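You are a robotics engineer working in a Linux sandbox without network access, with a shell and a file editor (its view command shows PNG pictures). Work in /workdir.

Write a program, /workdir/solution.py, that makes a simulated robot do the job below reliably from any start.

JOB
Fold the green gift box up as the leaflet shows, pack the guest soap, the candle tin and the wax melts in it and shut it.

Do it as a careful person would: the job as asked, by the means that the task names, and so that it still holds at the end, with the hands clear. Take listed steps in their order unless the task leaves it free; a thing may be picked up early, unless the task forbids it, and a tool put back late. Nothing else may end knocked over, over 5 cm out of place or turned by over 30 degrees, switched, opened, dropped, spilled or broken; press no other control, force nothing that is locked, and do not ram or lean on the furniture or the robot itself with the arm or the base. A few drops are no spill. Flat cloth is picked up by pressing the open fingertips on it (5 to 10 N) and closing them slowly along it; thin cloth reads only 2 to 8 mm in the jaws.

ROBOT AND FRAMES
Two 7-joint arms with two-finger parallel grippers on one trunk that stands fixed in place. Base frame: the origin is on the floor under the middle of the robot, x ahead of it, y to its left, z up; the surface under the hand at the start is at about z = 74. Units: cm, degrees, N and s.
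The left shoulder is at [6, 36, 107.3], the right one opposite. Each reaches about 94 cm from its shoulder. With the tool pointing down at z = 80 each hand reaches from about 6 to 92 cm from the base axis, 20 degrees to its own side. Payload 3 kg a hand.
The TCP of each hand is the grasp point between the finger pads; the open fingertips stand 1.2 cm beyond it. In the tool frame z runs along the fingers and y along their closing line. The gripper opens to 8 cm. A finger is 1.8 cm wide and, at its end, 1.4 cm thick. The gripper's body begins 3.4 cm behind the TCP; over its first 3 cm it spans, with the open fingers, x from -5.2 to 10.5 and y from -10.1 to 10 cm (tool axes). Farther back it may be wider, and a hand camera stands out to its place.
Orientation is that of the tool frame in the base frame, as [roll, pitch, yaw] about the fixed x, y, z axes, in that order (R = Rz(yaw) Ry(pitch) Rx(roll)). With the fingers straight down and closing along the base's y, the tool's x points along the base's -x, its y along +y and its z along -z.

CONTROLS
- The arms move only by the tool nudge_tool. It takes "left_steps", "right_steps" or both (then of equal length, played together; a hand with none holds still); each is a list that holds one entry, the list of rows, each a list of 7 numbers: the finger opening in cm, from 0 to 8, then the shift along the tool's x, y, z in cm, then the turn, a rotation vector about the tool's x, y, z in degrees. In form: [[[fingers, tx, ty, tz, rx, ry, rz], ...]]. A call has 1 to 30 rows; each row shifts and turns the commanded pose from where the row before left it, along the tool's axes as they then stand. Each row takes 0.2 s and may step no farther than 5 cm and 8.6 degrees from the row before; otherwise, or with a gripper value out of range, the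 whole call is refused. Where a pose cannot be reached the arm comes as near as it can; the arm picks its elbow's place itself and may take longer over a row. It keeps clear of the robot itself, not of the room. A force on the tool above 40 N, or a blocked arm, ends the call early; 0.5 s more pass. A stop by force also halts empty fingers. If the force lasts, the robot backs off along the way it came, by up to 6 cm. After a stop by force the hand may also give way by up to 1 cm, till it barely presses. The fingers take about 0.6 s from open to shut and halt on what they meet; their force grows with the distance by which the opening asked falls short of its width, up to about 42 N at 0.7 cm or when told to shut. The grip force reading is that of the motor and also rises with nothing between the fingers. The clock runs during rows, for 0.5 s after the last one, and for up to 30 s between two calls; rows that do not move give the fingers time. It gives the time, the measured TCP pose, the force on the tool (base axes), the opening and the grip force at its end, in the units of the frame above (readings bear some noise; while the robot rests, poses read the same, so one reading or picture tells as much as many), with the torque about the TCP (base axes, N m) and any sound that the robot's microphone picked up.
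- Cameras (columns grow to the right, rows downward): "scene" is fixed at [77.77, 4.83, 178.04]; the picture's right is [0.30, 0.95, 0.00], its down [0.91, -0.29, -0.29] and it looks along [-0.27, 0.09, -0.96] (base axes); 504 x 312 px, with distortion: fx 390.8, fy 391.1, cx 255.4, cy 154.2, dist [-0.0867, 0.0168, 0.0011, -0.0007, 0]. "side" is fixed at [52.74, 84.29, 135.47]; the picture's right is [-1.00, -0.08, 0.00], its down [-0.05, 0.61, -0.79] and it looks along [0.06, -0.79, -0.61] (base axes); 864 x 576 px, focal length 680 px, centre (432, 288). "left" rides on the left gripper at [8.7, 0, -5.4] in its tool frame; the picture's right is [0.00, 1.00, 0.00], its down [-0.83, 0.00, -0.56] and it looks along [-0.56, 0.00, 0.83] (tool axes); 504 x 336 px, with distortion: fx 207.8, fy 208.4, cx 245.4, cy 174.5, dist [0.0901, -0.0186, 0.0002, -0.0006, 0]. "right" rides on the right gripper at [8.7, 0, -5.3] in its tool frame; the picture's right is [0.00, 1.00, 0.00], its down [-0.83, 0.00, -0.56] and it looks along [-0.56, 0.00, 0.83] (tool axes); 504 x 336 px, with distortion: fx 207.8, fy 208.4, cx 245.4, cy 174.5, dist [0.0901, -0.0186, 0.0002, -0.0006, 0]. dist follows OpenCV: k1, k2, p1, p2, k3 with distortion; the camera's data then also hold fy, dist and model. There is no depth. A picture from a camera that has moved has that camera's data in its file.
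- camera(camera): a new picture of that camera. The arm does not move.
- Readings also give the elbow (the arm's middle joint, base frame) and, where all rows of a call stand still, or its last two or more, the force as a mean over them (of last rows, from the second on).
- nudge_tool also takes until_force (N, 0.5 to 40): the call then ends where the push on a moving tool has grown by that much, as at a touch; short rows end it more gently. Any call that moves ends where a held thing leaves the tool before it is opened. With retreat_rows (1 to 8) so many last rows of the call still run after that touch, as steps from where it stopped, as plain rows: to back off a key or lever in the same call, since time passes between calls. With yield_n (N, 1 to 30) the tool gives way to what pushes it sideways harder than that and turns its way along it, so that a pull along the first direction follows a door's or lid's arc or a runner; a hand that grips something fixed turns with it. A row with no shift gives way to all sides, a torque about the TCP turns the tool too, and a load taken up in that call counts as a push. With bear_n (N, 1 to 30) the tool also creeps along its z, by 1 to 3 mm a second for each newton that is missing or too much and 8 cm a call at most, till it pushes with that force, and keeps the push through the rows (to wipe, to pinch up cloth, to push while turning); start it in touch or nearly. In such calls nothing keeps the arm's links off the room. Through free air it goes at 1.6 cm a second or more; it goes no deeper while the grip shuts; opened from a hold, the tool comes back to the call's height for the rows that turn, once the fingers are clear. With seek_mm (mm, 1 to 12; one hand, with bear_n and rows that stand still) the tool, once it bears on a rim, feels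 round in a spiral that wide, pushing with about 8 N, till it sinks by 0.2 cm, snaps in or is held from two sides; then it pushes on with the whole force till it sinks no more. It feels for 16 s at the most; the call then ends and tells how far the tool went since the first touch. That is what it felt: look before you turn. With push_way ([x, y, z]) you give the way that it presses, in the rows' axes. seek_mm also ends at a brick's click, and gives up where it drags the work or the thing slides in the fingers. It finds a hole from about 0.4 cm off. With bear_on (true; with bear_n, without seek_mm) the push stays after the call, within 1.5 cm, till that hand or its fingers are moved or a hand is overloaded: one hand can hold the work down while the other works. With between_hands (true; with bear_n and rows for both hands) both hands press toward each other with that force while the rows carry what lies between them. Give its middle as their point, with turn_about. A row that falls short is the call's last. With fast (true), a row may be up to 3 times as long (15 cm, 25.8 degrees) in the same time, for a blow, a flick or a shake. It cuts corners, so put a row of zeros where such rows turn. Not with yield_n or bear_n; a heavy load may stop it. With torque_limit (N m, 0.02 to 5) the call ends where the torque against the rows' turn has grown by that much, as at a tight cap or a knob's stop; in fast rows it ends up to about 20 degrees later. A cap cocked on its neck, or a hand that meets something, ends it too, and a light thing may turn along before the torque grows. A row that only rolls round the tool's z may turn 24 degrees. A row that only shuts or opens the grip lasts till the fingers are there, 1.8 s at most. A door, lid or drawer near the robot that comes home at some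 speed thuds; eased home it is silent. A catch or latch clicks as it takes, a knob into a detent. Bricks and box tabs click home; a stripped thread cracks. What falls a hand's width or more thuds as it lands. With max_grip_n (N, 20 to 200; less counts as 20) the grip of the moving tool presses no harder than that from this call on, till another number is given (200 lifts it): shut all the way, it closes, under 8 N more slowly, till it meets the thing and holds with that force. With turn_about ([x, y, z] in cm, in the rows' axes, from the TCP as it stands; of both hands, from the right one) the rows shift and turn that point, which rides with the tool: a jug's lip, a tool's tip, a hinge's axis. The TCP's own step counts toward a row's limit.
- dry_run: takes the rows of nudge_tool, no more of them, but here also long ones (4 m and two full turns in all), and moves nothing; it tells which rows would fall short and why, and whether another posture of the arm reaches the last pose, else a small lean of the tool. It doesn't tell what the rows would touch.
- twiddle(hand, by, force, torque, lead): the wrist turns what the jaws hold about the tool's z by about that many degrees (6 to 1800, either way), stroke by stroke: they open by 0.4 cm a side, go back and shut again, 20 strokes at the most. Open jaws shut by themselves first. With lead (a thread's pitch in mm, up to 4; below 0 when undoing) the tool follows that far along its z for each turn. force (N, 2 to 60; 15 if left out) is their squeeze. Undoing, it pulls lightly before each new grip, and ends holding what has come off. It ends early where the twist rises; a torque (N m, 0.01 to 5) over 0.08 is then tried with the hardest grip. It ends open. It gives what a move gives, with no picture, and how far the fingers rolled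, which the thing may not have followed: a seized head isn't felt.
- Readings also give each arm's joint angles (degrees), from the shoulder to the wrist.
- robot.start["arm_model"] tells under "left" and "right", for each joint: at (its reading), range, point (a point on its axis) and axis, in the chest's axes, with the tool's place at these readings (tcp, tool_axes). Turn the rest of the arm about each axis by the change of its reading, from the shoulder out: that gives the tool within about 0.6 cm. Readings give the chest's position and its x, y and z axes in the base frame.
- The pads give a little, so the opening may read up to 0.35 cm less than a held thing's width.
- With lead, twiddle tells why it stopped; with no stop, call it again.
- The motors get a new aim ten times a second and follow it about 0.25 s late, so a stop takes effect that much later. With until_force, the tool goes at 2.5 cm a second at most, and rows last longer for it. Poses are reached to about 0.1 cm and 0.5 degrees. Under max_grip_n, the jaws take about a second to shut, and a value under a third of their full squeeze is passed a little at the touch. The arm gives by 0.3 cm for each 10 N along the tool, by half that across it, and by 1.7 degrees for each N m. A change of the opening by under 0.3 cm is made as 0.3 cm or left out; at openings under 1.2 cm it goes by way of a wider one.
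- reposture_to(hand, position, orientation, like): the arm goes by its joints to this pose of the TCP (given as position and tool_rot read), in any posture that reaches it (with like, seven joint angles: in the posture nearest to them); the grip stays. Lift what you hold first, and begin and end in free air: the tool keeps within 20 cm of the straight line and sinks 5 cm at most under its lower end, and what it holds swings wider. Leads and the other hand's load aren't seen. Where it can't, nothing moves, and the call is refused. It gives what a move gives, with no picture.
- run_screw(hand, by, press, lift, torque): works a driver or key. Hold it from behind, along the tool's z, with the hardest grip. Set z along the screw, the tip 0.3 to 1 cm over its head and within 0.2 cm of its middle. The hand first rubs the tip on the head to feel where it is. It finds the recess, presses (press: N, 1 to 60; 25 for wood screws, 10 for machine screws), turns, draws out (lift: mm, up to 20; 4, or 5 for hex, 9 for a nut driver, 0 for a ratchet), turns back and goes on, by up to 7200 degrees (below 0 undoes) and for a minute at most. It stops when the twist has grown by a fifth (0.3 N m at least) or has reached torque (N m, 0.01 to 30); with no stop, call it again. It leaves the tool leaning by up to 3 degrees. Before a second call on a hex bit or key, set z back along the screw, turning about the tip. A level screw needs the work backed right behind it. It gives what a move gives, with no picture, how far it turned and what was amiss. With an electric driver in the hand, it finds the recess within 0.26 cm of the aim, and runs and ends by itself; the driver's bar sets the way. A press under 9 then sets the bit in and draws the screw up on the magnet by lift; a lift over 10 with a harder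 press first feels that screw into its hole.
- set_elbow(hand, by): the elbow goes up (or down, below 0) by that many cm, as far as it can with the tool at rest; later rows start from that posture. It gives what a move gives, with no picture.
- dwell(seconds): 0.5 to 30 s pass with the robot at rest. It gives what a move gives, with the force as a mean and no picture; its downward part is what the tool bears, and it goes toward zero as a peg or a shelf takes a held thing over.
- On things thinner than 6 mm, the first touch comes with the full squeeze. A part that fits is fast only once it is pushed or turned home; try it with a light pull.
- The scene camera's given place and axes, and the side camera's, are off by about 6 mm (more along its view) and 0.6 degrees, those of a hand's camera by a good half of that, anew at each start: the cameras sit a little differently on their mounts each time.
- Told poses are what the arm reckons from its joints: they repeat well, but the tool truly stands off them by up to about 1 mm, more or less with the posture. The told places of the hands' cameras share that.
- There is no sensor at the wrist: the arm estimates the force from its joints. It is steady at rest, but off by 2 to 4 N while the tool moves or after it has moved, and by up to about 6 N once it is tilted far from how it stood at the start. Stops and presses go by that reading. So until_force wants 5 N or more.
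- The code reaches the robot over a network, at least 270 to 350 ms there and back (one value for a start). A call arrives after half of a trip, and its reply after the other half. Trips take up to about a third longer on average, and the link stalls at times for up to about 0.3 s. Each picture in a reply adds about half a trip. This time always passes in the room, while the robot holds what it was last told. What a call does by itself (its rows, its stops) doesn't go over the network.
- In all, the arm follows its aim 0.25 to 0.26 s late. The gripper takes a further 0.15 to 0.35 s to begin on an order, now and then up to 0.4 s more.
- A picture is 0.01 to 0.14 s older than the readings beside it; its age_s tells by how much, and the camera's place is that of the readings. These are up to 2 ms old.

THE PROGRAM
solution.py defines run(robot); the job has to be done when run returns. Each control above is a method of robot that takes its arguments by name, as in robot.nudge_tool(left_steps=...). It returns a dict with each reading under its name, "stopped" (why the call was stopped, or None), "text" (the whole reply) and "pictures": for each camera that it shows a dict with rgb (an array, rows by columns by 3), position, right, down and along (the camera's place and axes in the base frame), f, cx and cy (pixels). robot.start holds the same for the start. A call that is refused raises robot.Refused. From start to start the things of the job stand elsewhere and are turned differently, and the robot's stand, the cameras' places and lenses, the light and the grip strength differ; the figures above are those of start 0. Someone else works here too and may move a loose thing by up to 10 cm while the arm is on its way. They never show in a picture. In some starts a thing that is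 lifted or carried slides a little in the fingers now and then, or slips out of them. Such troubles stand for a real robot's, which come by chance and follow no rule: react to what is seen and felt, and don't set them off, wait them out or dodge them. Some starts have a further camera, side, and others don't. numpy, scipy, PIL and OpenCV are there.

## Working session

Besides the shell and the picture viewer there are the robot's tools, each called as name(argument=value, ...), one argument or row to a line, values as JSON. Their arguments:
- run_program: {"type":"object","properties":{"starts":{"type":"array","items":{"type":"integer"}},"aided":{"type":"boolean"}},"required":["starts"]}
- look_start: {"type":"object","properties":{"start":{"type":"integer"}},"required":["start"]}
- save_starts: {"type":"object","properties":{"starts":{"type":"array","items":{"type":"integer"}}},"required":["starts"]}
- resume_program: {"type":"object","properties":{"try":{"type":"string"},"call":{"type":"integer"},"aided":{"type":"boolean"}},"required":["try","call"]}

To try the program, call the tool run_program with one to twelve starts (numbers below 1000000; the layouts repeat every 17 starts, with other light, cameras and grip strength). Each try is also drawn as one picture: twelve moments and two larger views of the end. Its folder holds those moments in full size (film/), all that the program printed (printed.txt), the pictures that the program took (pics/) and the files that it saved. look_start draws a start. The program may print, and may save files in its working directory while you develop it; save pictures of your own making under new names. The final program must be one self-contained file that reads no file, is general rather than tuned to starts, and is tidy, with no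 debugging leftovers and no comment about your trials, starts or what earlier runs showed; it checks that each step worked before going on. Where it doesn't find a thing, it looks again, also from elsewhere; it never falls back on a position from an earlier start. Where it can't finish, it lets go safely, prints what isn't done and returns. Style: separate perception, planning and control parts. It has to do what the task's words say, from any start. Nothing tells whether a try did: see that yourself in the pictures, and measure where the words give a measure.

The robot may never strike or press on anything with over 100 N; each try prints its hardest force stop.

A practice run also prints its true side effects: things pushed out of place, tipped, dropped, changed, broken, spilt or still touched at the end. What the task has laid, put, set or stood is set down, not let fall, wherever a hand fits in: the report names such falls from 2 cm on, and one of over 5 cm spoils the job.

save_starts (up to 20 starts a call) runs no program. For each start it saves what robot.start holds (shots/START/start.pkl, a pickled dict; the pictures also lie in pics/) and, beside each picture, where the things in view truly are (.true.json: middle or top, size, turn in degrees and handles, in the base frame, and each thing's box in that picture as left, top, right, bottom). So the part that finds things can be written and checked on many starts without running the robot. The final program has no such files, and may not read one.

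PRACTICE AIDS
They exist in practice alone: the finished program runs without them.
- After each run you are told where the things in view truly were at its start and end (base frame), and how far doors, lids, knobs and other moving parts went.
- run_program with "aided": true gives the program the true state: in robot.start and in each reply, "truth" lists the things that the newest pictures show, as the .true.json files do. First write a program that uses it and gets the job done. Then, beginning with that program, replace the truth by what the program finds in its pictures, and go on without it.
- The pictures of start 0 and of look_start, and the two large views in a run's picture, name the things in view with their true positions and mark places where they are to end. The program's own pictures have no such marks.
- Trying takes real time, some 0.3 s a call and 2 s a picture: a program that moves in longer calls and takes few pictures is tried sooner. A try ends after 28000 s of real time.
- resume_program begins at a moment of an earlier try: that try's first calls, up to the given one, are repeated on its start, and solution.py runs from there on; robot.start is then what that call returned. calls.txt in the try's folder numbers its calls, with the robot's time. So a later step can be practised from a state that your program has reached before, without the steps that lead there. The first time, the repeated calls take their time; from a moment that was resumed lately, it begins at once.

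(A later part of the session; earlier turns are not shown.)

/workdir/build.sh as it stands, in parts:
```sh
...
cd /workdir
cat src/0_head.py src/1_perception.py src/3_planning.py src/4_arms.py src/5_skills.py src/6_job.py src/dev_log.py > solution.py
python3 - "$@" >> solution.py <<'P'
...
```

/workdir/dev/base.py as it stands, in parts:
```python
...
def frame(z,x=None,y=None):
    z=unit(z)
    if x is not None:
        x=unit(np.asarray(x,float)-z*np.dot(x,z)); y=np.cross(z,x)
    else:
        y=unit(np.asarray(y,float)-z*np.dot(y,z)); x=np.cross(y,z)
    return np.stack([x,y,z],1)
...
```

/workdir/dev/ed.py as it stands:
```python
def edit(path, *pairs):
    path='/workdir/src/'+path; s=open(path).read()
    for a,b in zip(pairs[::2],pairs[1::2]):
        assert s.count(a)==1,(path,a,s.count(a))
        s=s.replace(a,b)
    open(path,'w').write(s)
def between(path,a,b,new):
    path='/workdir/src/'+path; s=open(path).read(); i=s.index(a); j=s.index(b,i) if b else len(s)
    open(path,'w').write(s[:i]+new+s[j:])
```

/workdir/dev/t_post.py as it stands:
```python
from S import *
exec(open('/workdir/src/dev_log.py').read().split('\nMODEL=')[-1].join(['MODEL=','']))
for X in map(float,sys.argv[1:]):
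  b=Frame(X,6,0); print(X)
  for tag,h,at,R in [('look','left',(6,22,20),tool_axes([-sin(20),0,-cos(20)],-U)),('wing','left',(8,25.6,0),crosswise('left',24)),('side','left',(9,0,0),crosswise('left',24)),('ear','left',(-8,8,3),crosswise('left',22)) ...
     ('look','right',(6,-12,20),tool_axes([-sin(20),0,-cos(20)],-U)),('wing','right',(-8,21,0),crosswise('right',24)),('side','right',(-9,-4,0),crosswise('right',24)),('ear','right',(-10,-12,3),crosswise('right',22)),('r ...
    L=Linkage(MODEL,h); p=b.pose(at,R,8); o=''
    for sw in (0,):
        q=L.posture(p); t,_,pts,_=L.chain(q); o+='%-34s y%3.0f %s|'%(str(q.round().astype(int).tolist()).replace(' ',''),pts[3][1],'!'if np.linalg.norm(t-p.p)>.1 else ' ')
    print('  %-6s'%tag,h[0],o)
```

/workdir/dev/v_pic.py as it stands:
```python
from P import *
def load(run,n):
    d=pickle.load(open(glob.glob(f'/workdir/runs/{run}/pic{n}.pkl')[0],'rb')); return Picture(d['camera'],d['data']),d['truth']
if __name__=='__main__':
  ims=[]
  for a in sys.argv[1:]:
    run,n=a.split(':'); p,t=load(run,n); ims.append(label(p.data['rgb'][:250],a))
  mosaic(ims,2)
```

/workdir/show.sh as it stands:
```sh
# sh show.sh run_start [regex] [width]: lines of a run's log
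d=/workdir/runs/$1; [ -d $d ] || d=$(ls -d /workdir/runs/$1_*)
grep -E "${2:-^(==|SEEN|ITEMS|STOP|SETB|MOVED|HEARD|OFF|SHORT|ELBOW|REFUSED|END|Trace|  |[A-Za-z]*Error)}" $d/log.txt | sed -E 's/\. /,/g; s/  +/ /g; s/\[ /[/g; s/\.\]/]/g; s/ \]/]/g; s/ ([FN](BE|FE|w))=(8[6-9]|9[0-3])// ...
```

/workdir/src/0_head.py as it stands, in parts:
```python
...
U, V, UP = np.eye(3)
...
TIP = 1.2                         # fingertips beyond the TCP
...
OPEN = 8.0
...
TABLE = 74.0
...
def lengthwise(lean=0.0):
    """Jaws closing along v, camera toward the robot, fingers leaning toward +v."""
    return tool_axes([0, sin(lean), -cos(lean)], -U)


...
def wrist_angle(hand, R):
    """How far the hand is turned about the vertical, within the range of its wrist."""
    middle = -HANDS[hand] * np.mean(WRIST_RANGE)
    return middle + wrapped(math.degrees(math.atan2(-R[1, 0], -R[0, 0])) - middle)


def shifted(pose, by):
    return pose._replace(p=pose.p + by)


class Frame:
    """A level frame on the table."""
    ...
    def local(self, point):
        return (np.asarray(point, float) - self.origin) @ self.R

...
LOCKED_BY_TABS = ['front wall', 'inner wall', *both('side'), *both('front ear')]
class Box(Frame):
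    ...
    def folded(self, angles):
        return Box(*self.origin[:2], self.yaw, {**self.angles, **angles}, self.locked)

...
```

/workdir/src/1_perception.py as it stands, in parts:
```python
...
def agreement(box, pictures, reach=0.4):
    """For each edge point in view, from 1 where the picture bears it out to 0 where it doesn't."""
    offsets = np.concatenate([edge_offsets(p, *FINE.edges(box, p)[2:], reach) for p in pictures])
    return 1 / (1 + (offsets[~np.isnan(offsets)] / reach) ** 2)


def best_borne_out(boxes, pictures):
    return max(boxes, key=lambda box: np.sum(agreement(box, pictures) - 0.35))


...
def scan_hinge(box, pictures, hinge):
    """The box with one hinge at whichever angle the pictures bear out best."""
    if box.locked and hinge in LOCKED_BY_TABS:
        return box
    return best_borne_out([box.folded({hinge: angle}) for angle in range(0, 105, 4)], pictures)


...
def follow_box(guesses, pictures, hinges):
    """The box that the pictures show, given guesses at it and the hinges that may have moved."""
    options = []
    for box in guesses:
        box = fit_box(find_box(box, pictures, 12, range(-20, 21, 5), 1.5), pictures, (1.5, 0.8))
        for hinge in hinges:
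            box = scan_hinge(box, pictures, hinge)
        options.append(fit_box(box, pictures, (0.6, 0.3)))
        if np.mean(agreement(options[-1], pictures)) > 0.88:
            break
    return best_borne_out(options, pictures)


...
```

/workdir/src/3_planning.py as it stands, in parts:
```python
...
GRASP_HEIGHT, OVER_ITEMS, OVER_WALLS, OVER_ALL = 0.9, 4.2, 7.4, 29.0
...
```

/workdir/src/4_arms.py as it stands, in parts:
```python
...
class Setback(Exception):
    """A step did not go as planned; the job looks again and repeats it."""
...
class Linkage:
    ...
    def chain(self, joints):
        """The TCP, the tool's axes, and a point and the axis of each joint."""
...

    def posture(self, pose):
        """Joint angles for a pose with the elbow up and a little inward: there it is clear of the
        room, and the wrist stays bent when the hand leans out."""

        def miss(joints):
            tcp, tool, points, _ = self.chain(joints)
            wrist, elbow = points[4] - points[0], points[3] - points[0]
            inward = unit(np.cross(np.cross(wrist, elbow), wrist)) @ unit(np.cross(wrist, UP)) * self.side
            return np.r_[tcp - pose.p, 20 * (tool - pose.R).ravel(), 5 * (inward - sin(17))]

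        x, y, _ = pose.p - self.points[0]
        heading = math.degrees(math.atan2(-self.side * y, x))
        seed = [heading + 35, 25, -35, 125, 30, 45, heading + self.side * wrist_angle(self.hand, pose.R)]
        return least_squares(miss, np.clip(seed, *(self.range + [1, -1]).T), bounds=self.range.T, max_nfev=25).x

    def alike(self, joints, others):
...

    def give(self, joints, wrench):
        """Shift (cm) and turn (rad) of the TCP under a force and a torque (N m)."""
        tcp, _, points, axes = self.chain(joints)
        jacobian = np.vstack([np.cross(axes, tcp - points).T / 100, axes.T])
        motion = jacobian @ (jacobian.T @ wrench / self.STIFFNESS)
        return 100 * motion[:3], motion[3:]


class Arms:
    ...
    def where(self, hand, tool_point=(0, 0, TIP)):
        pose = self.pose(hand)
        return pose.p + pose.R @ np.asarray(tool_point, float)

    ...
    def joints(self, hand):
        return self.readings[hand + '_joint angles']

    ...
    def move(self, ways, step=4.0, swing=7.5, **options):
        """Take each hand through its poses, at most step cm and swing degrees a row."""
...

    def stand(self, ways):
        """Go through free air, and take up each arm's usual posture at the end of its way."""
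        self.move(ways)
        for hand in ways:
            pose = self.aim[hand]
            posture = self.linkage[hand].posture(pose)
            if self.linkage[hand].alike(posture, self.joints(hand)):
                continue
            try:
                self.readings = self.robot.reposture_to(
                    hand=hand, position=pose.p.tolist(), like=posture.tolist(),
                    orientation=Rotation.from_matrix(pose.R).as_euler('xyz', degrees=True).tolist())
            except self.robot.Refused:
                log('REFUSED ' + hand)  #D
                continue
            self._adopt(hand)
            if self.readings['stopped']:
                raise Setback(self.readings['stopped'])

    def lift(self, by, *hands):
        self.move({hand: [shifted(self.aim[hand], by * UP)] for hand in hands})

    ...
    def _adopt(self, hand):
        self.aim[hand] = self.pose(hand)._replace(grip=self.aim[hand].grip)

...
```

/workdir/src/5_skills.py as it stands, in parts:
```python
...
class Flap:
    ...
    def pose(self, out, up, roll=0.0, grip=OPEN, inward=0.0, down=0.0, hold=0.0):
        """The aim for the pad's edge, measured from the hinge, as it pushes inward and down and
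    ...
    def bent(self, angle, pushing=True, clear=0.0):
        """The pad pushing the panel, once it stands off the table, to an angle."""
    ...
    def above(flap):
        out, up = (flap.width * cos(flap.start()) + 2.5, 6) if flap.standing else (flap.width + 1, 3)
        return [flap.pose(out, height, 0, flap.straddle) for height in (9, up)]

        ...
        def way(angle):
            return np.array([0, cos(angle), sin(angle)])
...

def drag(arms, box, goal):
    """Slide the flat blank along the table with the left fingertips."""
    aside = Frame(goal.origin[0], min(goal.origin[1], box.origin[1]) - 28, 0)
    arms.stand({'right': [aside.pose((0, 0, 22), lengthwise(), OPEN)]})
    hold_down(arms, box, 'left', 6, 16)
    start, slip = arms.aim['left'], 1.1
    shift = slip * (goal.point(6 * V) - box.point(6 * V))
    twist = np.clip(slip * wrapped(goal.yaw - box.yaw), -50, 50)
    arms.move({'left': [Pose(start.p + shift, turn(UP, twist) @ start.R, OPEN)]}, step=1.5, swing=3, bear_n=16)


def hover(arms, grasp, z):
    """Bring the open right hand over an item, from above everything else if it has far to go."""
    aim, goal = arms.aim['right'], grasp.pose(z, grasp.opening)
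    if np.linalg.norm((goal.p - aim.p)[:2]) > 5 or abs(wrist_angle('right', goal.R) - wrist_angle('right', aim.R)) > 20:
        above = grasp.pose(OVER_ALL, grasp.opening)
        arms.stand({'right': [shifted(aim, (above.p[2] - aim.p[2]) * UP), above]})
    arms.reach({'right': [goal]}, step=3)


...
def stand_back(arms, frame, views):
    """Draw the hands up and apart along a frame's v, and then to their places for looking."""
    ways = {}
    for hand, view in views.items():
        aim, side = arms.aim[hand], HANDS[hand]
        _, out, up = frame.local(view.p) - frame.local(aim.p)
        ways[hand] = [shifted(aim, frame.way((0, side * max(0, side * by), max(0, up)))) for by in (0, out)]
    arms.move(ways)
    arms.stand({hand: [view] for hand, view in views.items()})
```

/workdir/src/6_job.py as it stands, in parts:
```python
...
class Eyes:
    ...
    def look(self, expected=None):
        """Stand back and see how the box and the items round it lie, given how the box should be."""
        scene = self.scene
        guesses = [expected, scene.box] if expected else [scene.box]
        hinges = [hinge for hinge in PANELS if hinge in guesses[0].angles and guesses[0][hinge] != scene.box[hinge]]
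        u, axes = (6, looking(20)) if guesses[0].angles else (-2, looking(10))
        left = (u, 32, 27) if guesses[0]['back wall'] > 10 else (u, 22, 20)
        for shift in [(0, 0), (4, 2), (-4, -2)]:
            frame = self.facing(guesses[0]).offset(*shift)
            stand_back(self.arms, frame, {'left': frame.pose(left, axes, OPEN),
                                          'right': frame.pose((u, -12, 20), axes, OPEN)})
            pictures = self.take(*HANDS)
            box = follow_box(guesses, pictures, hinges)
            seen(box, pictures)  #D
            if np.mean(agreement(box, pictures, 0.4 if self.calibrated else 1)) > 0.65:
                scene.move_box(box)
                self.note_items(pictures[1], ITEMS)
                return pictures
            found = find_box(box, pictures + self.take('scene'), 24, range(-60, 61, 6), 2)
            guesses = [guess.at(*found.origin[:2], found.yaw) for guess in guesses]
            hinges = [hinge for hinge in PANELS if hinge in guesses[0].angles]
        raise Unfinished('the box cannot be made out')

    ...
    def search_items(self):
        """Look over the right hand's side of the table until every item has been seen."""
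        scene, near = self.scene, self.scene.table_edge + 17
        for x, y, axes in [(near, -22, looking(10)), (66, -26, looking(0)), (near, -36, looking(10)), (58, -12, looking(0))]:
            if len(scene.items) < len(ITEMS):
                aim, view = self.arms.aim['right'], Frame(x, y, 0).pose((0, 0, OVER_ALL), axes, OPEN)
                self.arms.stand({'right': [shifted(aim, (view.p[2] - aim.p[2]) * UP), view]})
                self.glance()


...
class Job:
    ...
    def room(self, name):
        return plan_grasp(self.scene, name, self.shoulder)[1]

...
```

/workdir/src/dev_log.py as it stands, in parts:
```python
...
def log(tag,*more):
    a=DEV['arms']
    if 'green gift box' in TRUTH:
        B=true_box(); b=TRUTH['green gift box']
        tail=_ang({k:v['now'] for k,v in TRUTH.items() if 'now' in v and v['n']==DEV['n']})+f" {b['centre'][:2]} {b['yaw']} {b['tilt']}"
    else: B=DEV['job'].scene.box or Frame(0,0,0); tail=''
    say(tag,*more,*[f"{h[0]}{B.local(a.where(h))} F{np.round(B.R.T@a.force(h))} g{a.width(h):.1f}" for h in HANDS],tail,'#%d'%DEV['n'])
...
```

run_program(
  starts=[13,8],
  aided=true,
)

```text
start 13: the program ran to its end; ended at 64 s after 39 calls; force stops 0; side effects: none; picture: runs/083_start13/film.png
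truly, at the start (base frame, cm): green gift box middle [46.4, 10.0, 74.1], turned -7.0 degrees; guest soap middle [43.7, -23.3, 75.1], turned 124.0 degrees; green gift box inside top [46.5, 10.1, 74.3], turned -7.0 degrees; candle tin middle [57.9, -13.5, 75.1], turned 131.0 degrees; wax melts middle [70.6, -15.6, 75.0], turned 172.0 degrees; green gift box back wall middle [47.8, 21.1, 74.1], turned to -0.0 degrees (shut 90.0, open 0.0); green gift box right back ear middle [58.4, 19.7, 74.1], turned to 0.0 degrees (shut 90.0, open 0.0); green gift box right side middle [57.0, 8.7, 74.1], turned to -0.0 degrees (shut 90.0, open 0.0); green gift box left back ear middle [37.3, 22.3, 74.1], turned to 0.0 degrees (shut 90.0, open 0.0); green gift box left side middle [35.9, 11.3, 74.1], turned to -0.0 degrees (shut 90.0, open 0.0); green gift box lid middle [49.1, 31.6, 74.1], turned to 0.0 degrees (shut 90.0, open 0.0); green gift box right lid wing middle [58.7, 30.8, 74.1], turned to 0.0 degrees (shut 90.0, open 0.0); green gift box front wall middle [45.1, -1.1, 74.1], turned to -0.0 degrees (shut 90.0, open 0.0); green gift box right front ear middle [55.6, -2.5, 74.1], turned to -0.0 degrees (shut 90.0, open 0.0); green gift box inner wall middle [44.4, -6.7, 74.1], turned to 0.0 degrees (shut 90.0, open 0.0); green gift box wall top middle [44.7, -3.9, 74.1], turned to -0.0 degrees (shut 90.0, open 0.0)
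truly, at the end (base frame, cm): green gift box middle [46.4, 10.0, 74.1], turned -7.0 degrees; guest soap middle [43.7, -23.3, 75.1], turned 124.0 degrees; green gift box inside top [46.5, 10.1, 74.3], turned -7.0 degrees; candle tin middle [57.9, -13.5, 75.1], turned 131.0 degrees; wax melts middle [70.6, -15.6, 75.0], turned 172.0 degrees; green gift box front wall middle [45.1, -1.1, 74.1], turned to -0.0 degrees (shut 90.0, open 0.0); green gift box wall top middle [44.7, -3.9, 74.1], turned to -0.0 degrees (shut 90.0, open 0.0); green gift box lid middle [49.1, 31.6, 74.1], turned to 0.0 degrees (shut 90.0, open 0.0); green gift box inner wall middle [44.4, -6.7, 74.1], turned to 0.0 degrees (shut 90.0, open 0.0); green gift box left lid wing middle [39.6, 33.1, 74.1], turned to 0.0 degrees (shut 90.0, open 0.0); green gift box left front ear middle [34.5, 0.1, 74.1], turned to -0.0 degrees (shut 90.0, open 0.0); green gift box lid flap middle [50.4, 41.7, 74.1], turned to 0.0 degrees (shut 90.0, open 0.0); green gift box back wall middle [47.8, 21.1, 74.1], turned to -0.0 degrees (shut 90.0, open 0.0); green gift box right lid wing middle [58.7, 30.8, 74.1], turned to 0.0 degrees (shut 90.0, open 0.0); green gift box right front ear middle [55.6, -2.5, 74.1], turned to -0.0 degrees (shut 90.0, open 0.0); green gift box left back ear middle [37.3, 22.3, 74.1], turned to 0.0 degrees (shut 90.0, open 0.0)
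truly, parts that move: green gift box back wall turns from 90 (shut) to 0 (open) degrees: -0 at the start, -0 to -0 on the way, -0 at the end; green gift box right back ear turns from 90 (shut) to 0 (open) degrees: 0 at the start, 0 to 0 on the way, 0 at the end; green gift box right side turns from 90 (shut) to 0 (open) degrees: -0 at the start, -0 to -0 on the way, -0 at the end; green gift box left back ear turns from 90 (shut) to 0 (open) degrees: 0 at the start, 0 to 0 on the way, 0 at the end; green gift box left side turns from 90 (shut) to 0 (open) degrees: -0 at the start, -0 to -0 on the way, -0 at the end; green gift box lid turns from 90 (shut) to 0 (open) degrees: 0 at the start, 0 to 0 on the way, 0 at the end; green gift box right lid wing turns from 90 (shut) to 0 (open) degrees: 0 at the start, 0 to 0 on the way, 0 at the end; green gift box front wall turns from 90 (shut) to 0 (open) degrees: -0 at the start, -0 to -0 on the way, -0 at the end
Setback: stopped in row 8 (right hand): the arm was blocked (forearm on something outside); the commanded pose is now the measured one
Setback: stopped in row 8 (right hand): the arm was blocked (forearm on something outside); the commanded pose is now the measured one
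Setback: stopped in row 8 (right hand): the arm was blocked (forearm on something outside); the commanded pose is now the measured one
Setback: stopped in row 8 (right hand): the arm was blocked (forearm on something outside); the commanded pose is now the measured one
Setback: stopped in row 8 (right hand): the arm was blocked (forearm on something outside); the commanded pose is now the measured one
Stopped: could not find the items and clear them out of the way. Not done: fold the box, pack the guest soap, pack the candle tin, pack the wax melts, shut the box.

start 8: the program ran to its end; ended at 975 s after 430 calls; force stops 0; side effects: none; picture: runs/083_start8/film.png
truly, at the start (base frame, cm): green gift box middle [61.9, 11.9, 74.1], turned -6.0 degrees; guest soap middle [81.9, -11.3, 75.1], turned 96.0 degrees; green gift box inside top [61.9, 12.1, 74.3], turned -6.0 degrees; candle tin middle [52.3, -14.1, 75.1], turned -71.0 degrees; wax melts middle [67.1, -20.7, 75.0], turned -128.0 degrees; green gift box back wall middle [63.1, 23.1, 74.1], turned to -0.0 degrees (shut 90.0, open 0.0); green gift box lid middle [64.2, 33.6, 74.1], turned to 0.0 degrees (shut 90.0, open 0.0); green gift box right back ear middle [73.7, 21.9, 74.1], turned to 0.0 degrees (shut 90.0, open 0.0); green gift box right lid wing middle [73.8, 33.0, 74.1], turned to 0.0 degrees (shut 90.0, open 0.0); green gift box left back ear middle [52.5, 24.1, 74.1], turned to 0.0 degrees (shut 90.0, open 0.0); green gift box left lid wing middle [54.7, 35.0, 74.1], turned to 0.0 degrees (shut 90.0, open 0.0); green gift box lid flap middle [65.3, 43.8, 74.1], turned to 0.0 degrees (shut 90.0, open 0.0); green gift box right side middle [72.5, 10.8, 74.1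], turned to 0.0 degrees (shut 90.0, open 0.0); green gift box left side middle [51.3, 13.1, 74.1], turned to 0.0 degrees (shut 90.0, open 0.0); green gift box inner wall middle [60.1, -4.8, 74.1], turned to 0.0 degrees (shut 90.0, open 0.0); green gift box wall top middle [60.4, -2.0, 74.1], turned to -0.0 degrees (shut 90.0, open 0.0)
truly, at the end (base frame, cm): green gift box middle [62.4, 7.6, 74.1], turned 4.0 degrees; guest soap middle [64.4, 10.9, 75.4], turned 94.0 degrees; green gift box inside top [62.4, 7.7, 74.3], turned 4.0 degrees; candle tin middle [52.5, -23.2, 75.1], turned -71.0 degrees; wax melts middle [67.5, -24.0, 75.0], turned -128.0 degrees; green gift box lid flap middle [60.8, 34.0, 87.8], turned to 57.6 degrees (shut 90.0, open 0.0); green gift box wall top middle [63.0, -0.8, 79.2], turned to 88.7 degrees (shut 90.0, open 0.0); green gift box right front ear middle [68.2, -0.4, 76.7], turned to 89.6 degrees (shut 90.0, open 0.0); green gift box front wall middle [63.0, -1.1, 76.7], turned to 89.4 degrees (shut 90.0, open 0.0); green gift box inner wall middle [62.9, -0.4, 76.7], turned to 90.5 degrees (shut 90.0, open 0.0); green gift box right side middle [70.6, 8.1, 76.7], turned to 89.2 degrees (shut 90.0, open 0.0); green gift box left front ear middle [57.7, -1.1, 76.7], turned to 89.6 degrees (shut 90.0, open 0.0); green gift box right lid wing middle [68.9, 26.9, 83.1], turned to 90.6 degrees (shut 90.0, open 0.0); green gift box lid middle [61.2, 27.2, 81.3], turned to 1.0 degrees (shut 90.0, open 0.0); green gift box left side middle [54.3, 7.1, 76.7], turned to 89.2 degrees (shut 90.0, open 0.0); green gift box left lid wing middle [53.6, 26.0, 83.1], turned to 90.2 degrees (shut 90.0, open 0.0)
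truly, parts that move: green gift box back wall turns from 90 (shut) to 0 (open) degrees: -0 at the start, -0 to 32.3 on the way, 32.3 at the end; green gift box lid turns from 90 (shut) to 0 (open) degrees: 0 at the start, -1.1 to 14 on the way, 1 at the end; green gift box right back ear turns from 90 (shut) to 0 (open) degrees: 0 at the start, -15.3 to 167.3 on the way, 90.8 at the end; green gift box right lid wing turns from 90 (shut) to 0 (open) degrees: 0 at the start, 0 to 163.6 on the way, 90.6 at the end; green gift box left back ear turns from 90 (shut) to 0 (open) degrees: 0 at the start, -8.2 to 167.9 on the way, 90.2 at the end; green gift box left lid wing turns from 90 (shut) to 0 (open) degrees: 0 at the start, 0 to 162.8 on the way, 90.2 at the end; green gift box lid flap turns from 90 (shut) to 0 (open) degrees: 0 at the start, 0 to 120 on the way, 57.6 at the end; green gift box right side turns from 90 (shut) to 0 (open) degrees: 0 at the start, 0 to 144.3 on the way, 89.2 at the end
Setback: stopped in row 3 (right hand): the arm was blocked; the commanded pose is now the measured one
Setback: stopped in row 3 (right hand): the arm was blocked; the commanded pose is now the measured one
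Setback: stopped in row 3 (right hand): the arm was blocked; the commanded pose is now the measured one
Setback: stopped in row 3 (right hand): the arm was blocked; the commanded pose is now the measured one
Setback: stopped in row 3 (right hand): the arm was blocked; the commanded pose is now the measured one
Setback: stopped in row 3 (right hand): the arm was blocked; the commanded pose is now the measured one
Setback: stopped in row 3 (right hand): the arm was blocked; the commanded pose is now the measured one
Setback: stopped in row 3 (right hand): the arm was blocked; the commanded pose is now the measured one
Setback: stopped in row 3 (right hand): the arm was blocked; the commanded pose is now the measured one
Setback: stopped in row 3 (right hand): the arm was blocked; the commanded pose is now the measured one
Setback: stopped in row 3 (right hand): the arm was blocked; the commanded pose is now the measured one
Stopped: could not pack the box. Not done: pack the candle tin, pack the wax melts, shut the box.
```

```bash
cd /workdir; sh show.sh 083_start13 | head -30; head -20 runs/083_start13/q.txt | cut -c1-170
```

```text
== measure how the cameras sit 0 #0 t=0
SEEN 0.93 [46.24 9.95] -6.7 err [-0.16 -0.05] 0.3 #6
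ITEMS g*[43.57 -23.05] 124 e0.3/0 #6
SEEN 0.98 [46.4 10.03] -7.0 err [0, 0.03] 0.0 #13
ITEMS g*[43.87 -23.25] 124 e0.2/0 #13
== bring the blank within reach 0 #13 t=24
== find the items and clear them out of the way 0 #13 t=24
STOP stopped in row 8 (right hand): the arm was blocked (forearm on something outside); #14
ELBOW [14.2, -42.0, 138.31] #14
SETBACK stopped in row 8 (right hand): the arm was blocked (forearm on something outside); #14
SEEN 0.98 [46.4 10.02] -7.0 err [0, 0.02] 0.0 #18
ITEMS g*[43.87 -23.25] 124 e0.2/0 #18
== find the items and clear them out of the way 1 #18 t=32
STOP stopped in row 8 (right hand): the arm was blocked (forearm on something outside); #19
ELBOW [15.0, -42.91, 137.89] #19
SETBACK stopped in row 8 (right hand): the arm was blocked (forearm on something outside); #19
SEEN 0.98 [46.42 10.03] -7.0 err [0.02 0.03] 0.0 #23
ITEMS g*[43.86 -23.2] 124 e0.2/0 #23
== find the items and clear them out of the way 2 #23 t=39
STOP stopped in row 8 (right hand): the arm was blocked (forearm on something outside); #24
ELBOW [14.7, -42.09, 138.22] #24
SETBACK stopped in row 8 (right hand): the arm was blocked (forearm on something outside); #24
SEEN 0.98 [46.42 10.03] -7.0 err [0.02 0.03] -0.0 #28
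ITEMS g*[43.76 -23.2] 124 e0.1/0 #28
== find the items and clear them out of the way 3 #28 t=47
STOP stopped in row 8 (right hand): the arm was blocked (forearm on something outside); #29
ELBOW [15.3, -43.1, 137.8] #29
SETBACK stopped in row 8 (right hand): the arm was blocked (forearm on something outside); #29
SEEN 0.98 [46.41 10.03] -7.0 err [0.01 0.03] 0.0 #34
ITEMS g*[43.86 -23.2] 124 e0.2/0 #34
1 nudge_tool [11, -14, -5, 133, -1, 61, 7] e[7, 37, 140] p[53, 31, 108] [4, -5, 2, 132, 0, 52, 6] e[11, -35, 140] p[56, -31, 102]
2 nudge_tool [11, -8, -5, 145, -1, 53, 0] e[10, 36, 140] p[47, 32, 95] [20, 6, 20, 130, 7, 52, 43] e[15, -30, 138] p[43, -2, 95]
3 reposture_to [-56, -16, 62, 144, 17, 54, -14] e[9, 28, 139] p[47, 32, 95] [20, 5, 20, 130, 7, 52, 43] e[15, -30, 138] p[43, -2, 95]
4 reposture_to [-56, -16, 62, 144, 17, 54, -14] e[9, 28, 139] p[47, 32, 95] [109, 15, -70, 129, 26, 56, 29] e[10, -23, 137] p[43, -2, 95]
7 nudge_tool [-46, -6, 42, 143, 7, 42, -106] e[12, 34, 139] p[52, 40, 95] [100, 12, -55, 129, 14, 45, -47] e[11, -24, 137] p[43, 2, 95]
10 nudge_tool [-46, -6, 42, 144, 6, 42, -106] e[12, 34, 139] p[52, 39, 95] [101, 4, -58, 135, 5, 43, -44] e[12, -28, 138] p[43, -2, 95]
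11 nudge_tool [-55, -14, 61, 144, 15, 54, -13] e[10, 29, 139] p[47, 32, 95] [105, 13, -66, 129, 23, 55, 31] e[10, -24, 137] p[43, -2, 95]
14 nudge_tool [-55, -14, 61, 144, 15, 54, -13] e[10, 29, 139] p[47, 32, 95] [97, -19, -63, 131, -12, 66, 45] e[14, -42, 138] p[45, -12, 104]
15 nudge_tool [-55, -14, 61, 144, 15, 54, -13] e[10, 29, 139] p[47, 32, 95] [97, -19, -63, 131, -12, 66, 45] e[14, -42, 138] p[45, -12, 104]
16 nudge_tool [-55, -14, 61, 144, 15, 54, -13] e[10, 29, 139] p[47, 32, 95] [106, 14, -66, 128, 24, 56, 30] e[10, -23, 137] p[43, -2, 95]
19 nudge_tool [-55, -14, 61, 144, 15, 54, -13] e[10, 29, 139] p[47, 32, 95] [101, -21, -67, 130, -15, 67, 47] e[15, -43, 138] p[45, -12, 104]
20 nudge_tool [-55, -14, 61, 144, 15, 54, -13] e[10, 29, 139] p[47, 32, 95] [101, -21, -67, 130, -14, 67, 47] e[15, -43, 138] p[45, -12, 104]
21 nudge_tool [-55, -14, 61, 144, 15, 54, -13] e[10, 29, 139] p[47, 32, 95] [109, 16, -70, 128, 26, 56, 29] e[10, -23, 137] p[43, -2, 95]
24 nudge_tool [-55, -14, 61, 144, 15, 54, -13] e[10, 29, 139] p[47, 32, 95] [100, -20, -66, 130, -13, 66, 47] e[15, -42, 138] p[45, -11, 104]
25 nudge_tool [-55, -14, 61, 144, 15, 54, -13] e[10, 29, 139] p[47, 32, 95] [100, -20, -66, 130, -13, 66, 47] e[15, -42, 138] p[45, -11, 104]
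26 nudge_tool [-55, -14, 61, 144, 15, 54, -13] e[10, 29, 139] p[47, 32, 95] [108, 16, -68, 128, 26, 56, 29] e[10, -23, 137] p[43, -2, 95]
29 nudge_tool [-55, -14, 61, 144, 15, 54, -13] e[10, 29, 139] p[47, 32, 95] [102, -22, -67, 131, -15, 67, 48] e[15, -43, 138] p[45, -11, 104]
30 nudge_tool [-55, -14, 61, 144, 15, 54, -13] e[10, 29, 139] p[47, 32, 95] [102, -22, -67, 131, -15, 67, 48] e[15, -43, 138] p[45, -11, 104]
31 nudge_tool [-55, -14, 61, 144, 15, 54, -13] e[10, 29, 139] p[47, 32, 95] [151, -17, -109, 129, -10, 53, 56] e[20, -35, 137] p[43, -2, 95]
32 reposture_to [-55, -14, 61, 144, 15, 54, -13] e[10, 29, 139] p[47, 32, 95] [108, 16, -69, 128, 26, 57, 29] e[10, -23, 137] p[43, -2, 95]
```

```bash
cd /workdir; sh show.sh 083_start8 '^(==|SEEN|STOP|SETB|MOVED|HEARD|SHORT|ELBOW|REFUSED|END|Trace|  |[A-Za-z]*Error)' | head -50; grep -c reposture runs/083_start8/q.txt
```

```text
== measure how the cameras sit 0 #0 t=0
SEEN 0.87 [61.7 11.72] -6.6 err [-0.2 -0.18] -0.6 #6
SEEN 0.98 [61.96 11.93] -5.9 err [0.06 0.03] 0.1 #13
== bring the blank within reach 0 #13 t=24
== find the items and clear them out of the way 0 #13 t=24
SEEN 0.98 [61.98 11.95] -5.9 err [0.08 0.05] 0.1 #52
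SEEN 0.98 [60.9 7.06] -3.7 err [0.1 0.06] 0.3 #62
== break the creases of the wings 0 #62 t=124
SEEN 0.98 [61.69 6.85] -2.1 Fw=16 Nw=17 err [0.09 0.05] -0.1 #84
== stand the wings up 0 #84 t=166
SEEN 0.96 [62.5 6.69] -0.1 err [0.1 -0.01] -0.1 #104
== break the creases of the sides 0 #104 t=219
== find the items and clear them out of the way 0 #104 t=219
SEEN 0.96 [62.48 6.68] -0.1 err [0.08 -0.02] -0.1 #124
SEEN 0.96 [62.25 6.35] 0.8 FS=13 NS=20 err [0.05 0.05] -0.2 #148
== stand the sides up 0 #148 t=307
SEEN 0.93 [62.21 6.44] 2.5 FS=78 NS=77 err [0.01 0.04] 0.5 FBE=5 FFE=5 #167
== turn the back ears in 0 #167 t=361
SEEN 0.95 [62.41 6.53] 2.5 FS=77 NS=75 err [0.01 0.03] 0.5 FFE=5 #187
== turn the front ears in 0 #187 t=413
SEEN 0.95 [62.47 6.57] 2.5 FS=77 NS=75 err [0.07 0.07] 0.5 #206
== break the creases of the flap and the inner wall 0 #206 t=463
SEEN 0.94 [62.31 6.67] 2.4 FS=77 F=36 IW=8 NS=75 err [0.01 0.07] 0.4 F=18 IW=-8 WT=7 #225
== crease the front wall 0 #225 t=493
SEEN 0.94 [62.47 6.83] 2.4 FS=77 F=35 FW=39 IW=9 NS=75 err [0.07 0.13] 0.4 F=17 IW=-8 WT=7 #236
== lock the front wall 0 #236 t=522
HEARD click, click #257
SEEN 0.92 [62.55 7.5] 3.2 LOCKED F=31 err [0.05 0.1] 0.2 F=13 #266
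== crease the back wall 0 #266 t=588
SEEN 0.91 [62.49 7.66] 3.5 LOCKED BW=33 F=106 err [0.09 0.06] -0.5 F=49 #289
== pack the box 0 #289 t=658
SEEN 0.92 [62.5 7.71] 3.6 LOCKED BW=33 F=128 err [0.1 0.11] -0.4 F=70 #308
== pack the box 1 #308 t=706
STOP stopped in row 3 (right hand): the arm was blocked; #313
ELBOW [23.8, -41.7, 134.11] #313
SETBACK stopped in row 3 (right hand): the arm was blocked; #313
SEEN 0.91 [62.48 7.73] 3.5 LOCKED BW=33 FBE=94 F=135 NBE=94 err [0.08 0.13] -0.5 F=78 #319
== pack the box 2 #319 t=732
STOP stopped in row 3 (right hand): the arm was blocked; #324
ELBOW [23.39, -41.71, 134.29] #324
SETBACK stopped in row 3 (right hand): the arm was blocked; #324
STOP stopped in row 2 (right hand): the arm was blocked; #325
SEEN 0.92 [62.48 7.73] 3.5 LOCKED BW=33 FBE=94 F=141 NBE=94 err [0.08 0.13] -0.5 F=83 #330
== pack the box 3 #330 t=756
STOP stopped in row 3 (right hand): the arm was blocked; #335
ELBOW [23.51, -41.6, 134.31] #335
SETBACK stopped in row 3 (right hand): the arm was blocked; #335
SEEN 0.91 [62.5 7.72] 3.6 LOCKED BW=33 FBE=94 F=145 NBE=94 err [0.1 0.12] -0.4 F=87 #341
== pack the box 4 #341 t=780
STOP stopped in row 3 (right hand): the arm was blocked; #346
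42
```

```bash
cd /workdir; awk '$1>=289 && $1<=319' runs/083_start8/q.txt | sed -E 's/\] p\[[^]]*\] / | /; s/, /,/g' | sed -E 's/^([0-9]+ [a-z]+)[^|]*\|/\1/' ; cd dev; python3 v_pic.py 083_start8:224 083_start8:265 083_start8:288 083_start8:307
```

```text
290 nudge [21,24,-23,92,10,66,-100] e[26,-32,133] p[73,-34,104]
291 nudge [20,33,-21,99,15,51,-103] e[29,-31,130] p[73,-34,91]
293 nudge [18,40,-18,100,17,43,-104] e[32,-30,127] p[73,-34,83]
295 nudge [18,40,-18,100,17,43,-104] e[32,-30,127] p[72,-34,83]
297 nudge [18,40,-18,100,17,43,-104] e[32,-30,127] p[72,-34,83]
298 nudge [17,48,-16,97,20,38,-106] e[34,-30,123] p[72,-34,76]
299 nudge [17,48,-16,97,20,38,-106] e[34,-30,123] p[73,-34,76]
300 nudge [17,44,-17,99,18,40,-105] e[33,-30,125] p[72,-34,80]
301 nudge [48,54,-14,73,13,54,-61] e[28,-15,119] p[64,11,83]
302 nudge [48,61,-14,70,16,50,-62] e[28,-14,116] p[64,11,76]
303 nudge [48,61,-14,70,16,50,-62] e[28,-14,116] p[64,11,76]
304 nudge [49,53,-14,74,14,55,-62] e[27,-15,120] p[64,11,84]
305 nudge [44,30,-18,97,11,55,-72] e[24,-22,131] p[65,-4,95]
306 nudge [38,55,-26,52,26,96,13] e[32,-20,119] p[69,-4,95]
309 nudge [52,-12,-36,134,-9,55,-68] e[10,-39,140] p[52,-23,104]
310 reposture [-47,-19,59,133,19,58,-89] e[7,-27,139] p[53,-23,104]
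311 nudge [-53,10,67,140,-16,37,-63] e[17,-39,138] p[53,-23,91]
313 nudge [-37,23,48,139,-36,31,-49] e[24,-42,134] p[52,-23,83]
314 nudge [-46,15,59,140,-24,35,-57] e[20,-40,137] p[52,-23,88]
315 nudge [-58,-4,74,139,6,42,-78] e[13,-32,139] p[52,-23,95]
316 nudge [8,59,36,50,-21,96,31] e[36,-27,118] p[70,-4,95]
317 reposture [36,55,-22,51,24,96,14] e[32,-21,119] p[70,-4,95]
```

View /workdir/v/a.png

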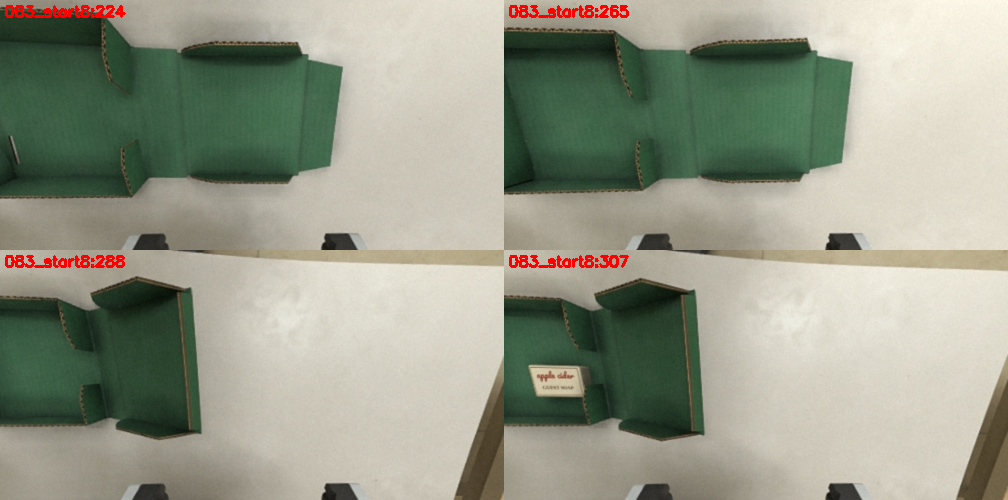

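```bash
cd /workdir/dev; cat > e10.py <<'E'
from ed import *
between('4_arms.py','    def posture(','    def give(','''    def posture(self, pose):
        """Joint angles for a pose with the elbow up, where it is clear of the room. When the arm
        reaches out, the elbow also goes a little inward, so that the wrist stays bent."""

        def miss(joints):
            tcp, tool, _, _ = self.chain(joints)
            twist = joints[2] - np.interp(joints[1], [0, 25], [0, -28])
            return np.r_[tcp - pose.p, 20 * (tool - pose.R).ravel(), 0.1 * twist]

        x, y, _ = pose.p - self.points[0]
        heading = math.degrees(math.atan2(-self.side * y, x))
        seed = [heading + 15, 15, -15, 125, 20, 45, heading + self.side * wrist_angle(self.hand, pose.R)]
        return least_squares(miss, np.clip(seed, *(self.range + [1, -1]).T), bounds=self.range.T, max_nfev=25).x

''')
between('4_arms.py','    def stand(','    def lift(','''    def swing(self, hand, pose):
        """Go by the joints, through free air, into the usual posture for a pose."""
        try:
            self.readings = self.robot.reposture_to(
                hand=hand, position=pose.p.tolist(), like=self.linkage[hand].posture(pose).tolist(),
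                orientation=Rotation.from_matrix(pose.R).as_euler('xyz', degrees=True).tolist())
        except self.robot.Refused as why:
            log('REFUSED %s %s' % (hand, why))  #D
            self.move({hand: [pose]})
        self._adopt(hand)
        if self.readings['stopped']:
            raise Setback(self.readings['stopped'])

    def stand(self, ways):
        """Go through free air, and take up each arm's usual posture at the end of its way."""
        self.move(ways)
        for hand in ways:
            if abs(self.linkage[hand].posture(self.aim[hand]) - self.joints(hand)).max() > 15:
                self.swing(hand, self.aim[hand])

''')
edit('5_skills.py',
'''def drag(arms, box, goal):
    """Slide the flat blank along the table with the left fingertips."""
    aside = Frame(goal.origin[0], min(goal.origin[1], box.origin[1]) - 28, 0)
    arms.stand({'right': [aside.pose((0, 0, 22), lengthwise(), OPEN)]})
''','''def cross_over(arms, pose):
    """Take the right hand up, and over everything on the table, to above a pose."""
    for start in (arms.aim['right'], pose):
        rise = TABLE + OVER_ALL + TIP - start.p[2]
        if start is pose or rise > 3:
            arms.swing('right', shifted(start, rise * UP))


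def drag(arms, box, goal):
    """Slide the flat blank along the table with the left fingertips."""
    aside = Frame(goal.origin[0], min(goal.origin[1], box.origin[1]) - 28, 0)
    cross_over(arms, aside.pose((0, 0, 0), lengthwise(), OPEN))
''',
"""        above = grasp.pose(OVER_ALL, grasp.opening)
        arms.stand({'right': [shifted(aim, (above.p[2] - aim.p[2]) * UP), above]})
""","""        cross_over(arms, goal)
""",
"""    ways = {}
    for hand, view in views.items():
""","""    if frame.local(arms.where('right'))[1] < -24:
        cross_over(arms, views['right'])
    ways = {}
    for hand, view in views.items():
""")
edit('6_job.py',
"""                aim, view = self.arms.aim['right'], Frame(x, y, 0).pose((0, 0, OVER_ALL), axes, OPEN)
                self.arms.stand({'right': [shifted(aim, (view.p[2] - aim.p[2]) * UP), view]})
""","""                cross_over(self.arms, Frame(x, y, 0).pose((0, 0, 0), axes, OPEN))
""",
"(u, 32, 27) if","(u, 37, 27) if")
edit('1_perception.py',
'''def best_borne_out(boxes, pictures):
    return max(boxes, key=lambda box: np.sum(agreement(box, pictures) - 0.35))
''','''def support(box, pictures):
    return np.sum(agreement(box, pictures) - 0.35)
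''',
'''    """The box with one hinge at whichever angle the pictures bear out best."""
    if box.locked and hinge in LOCKED_BY_TABS:
        return box
    return best_borne_out([box.folded({hinge: angle}) for angle in range(0, 105, 4)], pictures)
''','''    """The box with one hinge at the angle that the pictures bear out best; in doubt, near its present one."""
    return max((box.folded({hinge: angle}) for angle in range(0, 105, 4)),
               key=lambda option: support(option, pictures) - 0.1 * abs(option[hinge] - box[hinge]))
''',
"    return best_borne_out(options, pictures)","    return max(options, key=lambda option: support(option, pictures))")
E
python3 e10.py; python3 t_post.py 41.5 50 | cut -c1-60; cd ..; sh build.sh
```

```text
41.5
  look   l [10,0,0,135,4,65,7]                y 35  |
  wing   l [32,30,-28,138,76,39,-153]         y 28  |
  side   l [62,37,-28,125,86,34,-129]         y 16  |
  ear    l [58,14,-15,156,103,20,-148]        y 24  |
  flap   l [17,17,-19,153,69,30,-67]          y 34  |
  behind l [-5,14,-15,150,54,43,-158]         y 39  |
  cradle l [53,16,-18,147,86,25,-46]          y 24  |
  look   r [46,13,-14,119,15,67,24]           y-27  |
  wing   r [94,53,-28,100,81,26,-83]          y -6  |
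  side   r [88,31,-28,138,111,25,-131]        y-13  |
  ear    r [75,18,-20,150,107,19,-138]        y-20  |
  roll   r [66,23,-26,143,89,26,-42]          y-20  |
  front  r [48,13,-14,147,95,34,-144]         y-26  |
50.0
  look   l [23,14,-15,117,6,70,4]             y 32  |
  wing   l [29,38,-28,124,69,44,-144]         y 27  |
  side   l [54,45,-28,112,77,40,-122]         y 16  |
  ear    l [56,20,-23,146,87,25,-138]         y 23  |
  flap   l [25,26,-28,139,65,38,-60]          y 31  |
  behind l [9,24,-26,135,57,51,-154]          y 36  |
  cradle l [55,25,-28,135,77,34,-40]          y 22  |
  look   r [52,27,-28,101,21,75,16]           y-22  |
  wing   r [84,58,-28,91,75,31,-82]           y -6  |
  side   r [78,36,-28,130,98,29,-125]         y-13  |
  ear    r [72,24,-27,142,92,25,-130]         y-19  |
  roll   r [60,30,-28,131,78,32,-36]          y-19  |
  front  r [51,22,-25,134,86,41,-137]         y-24  |
```

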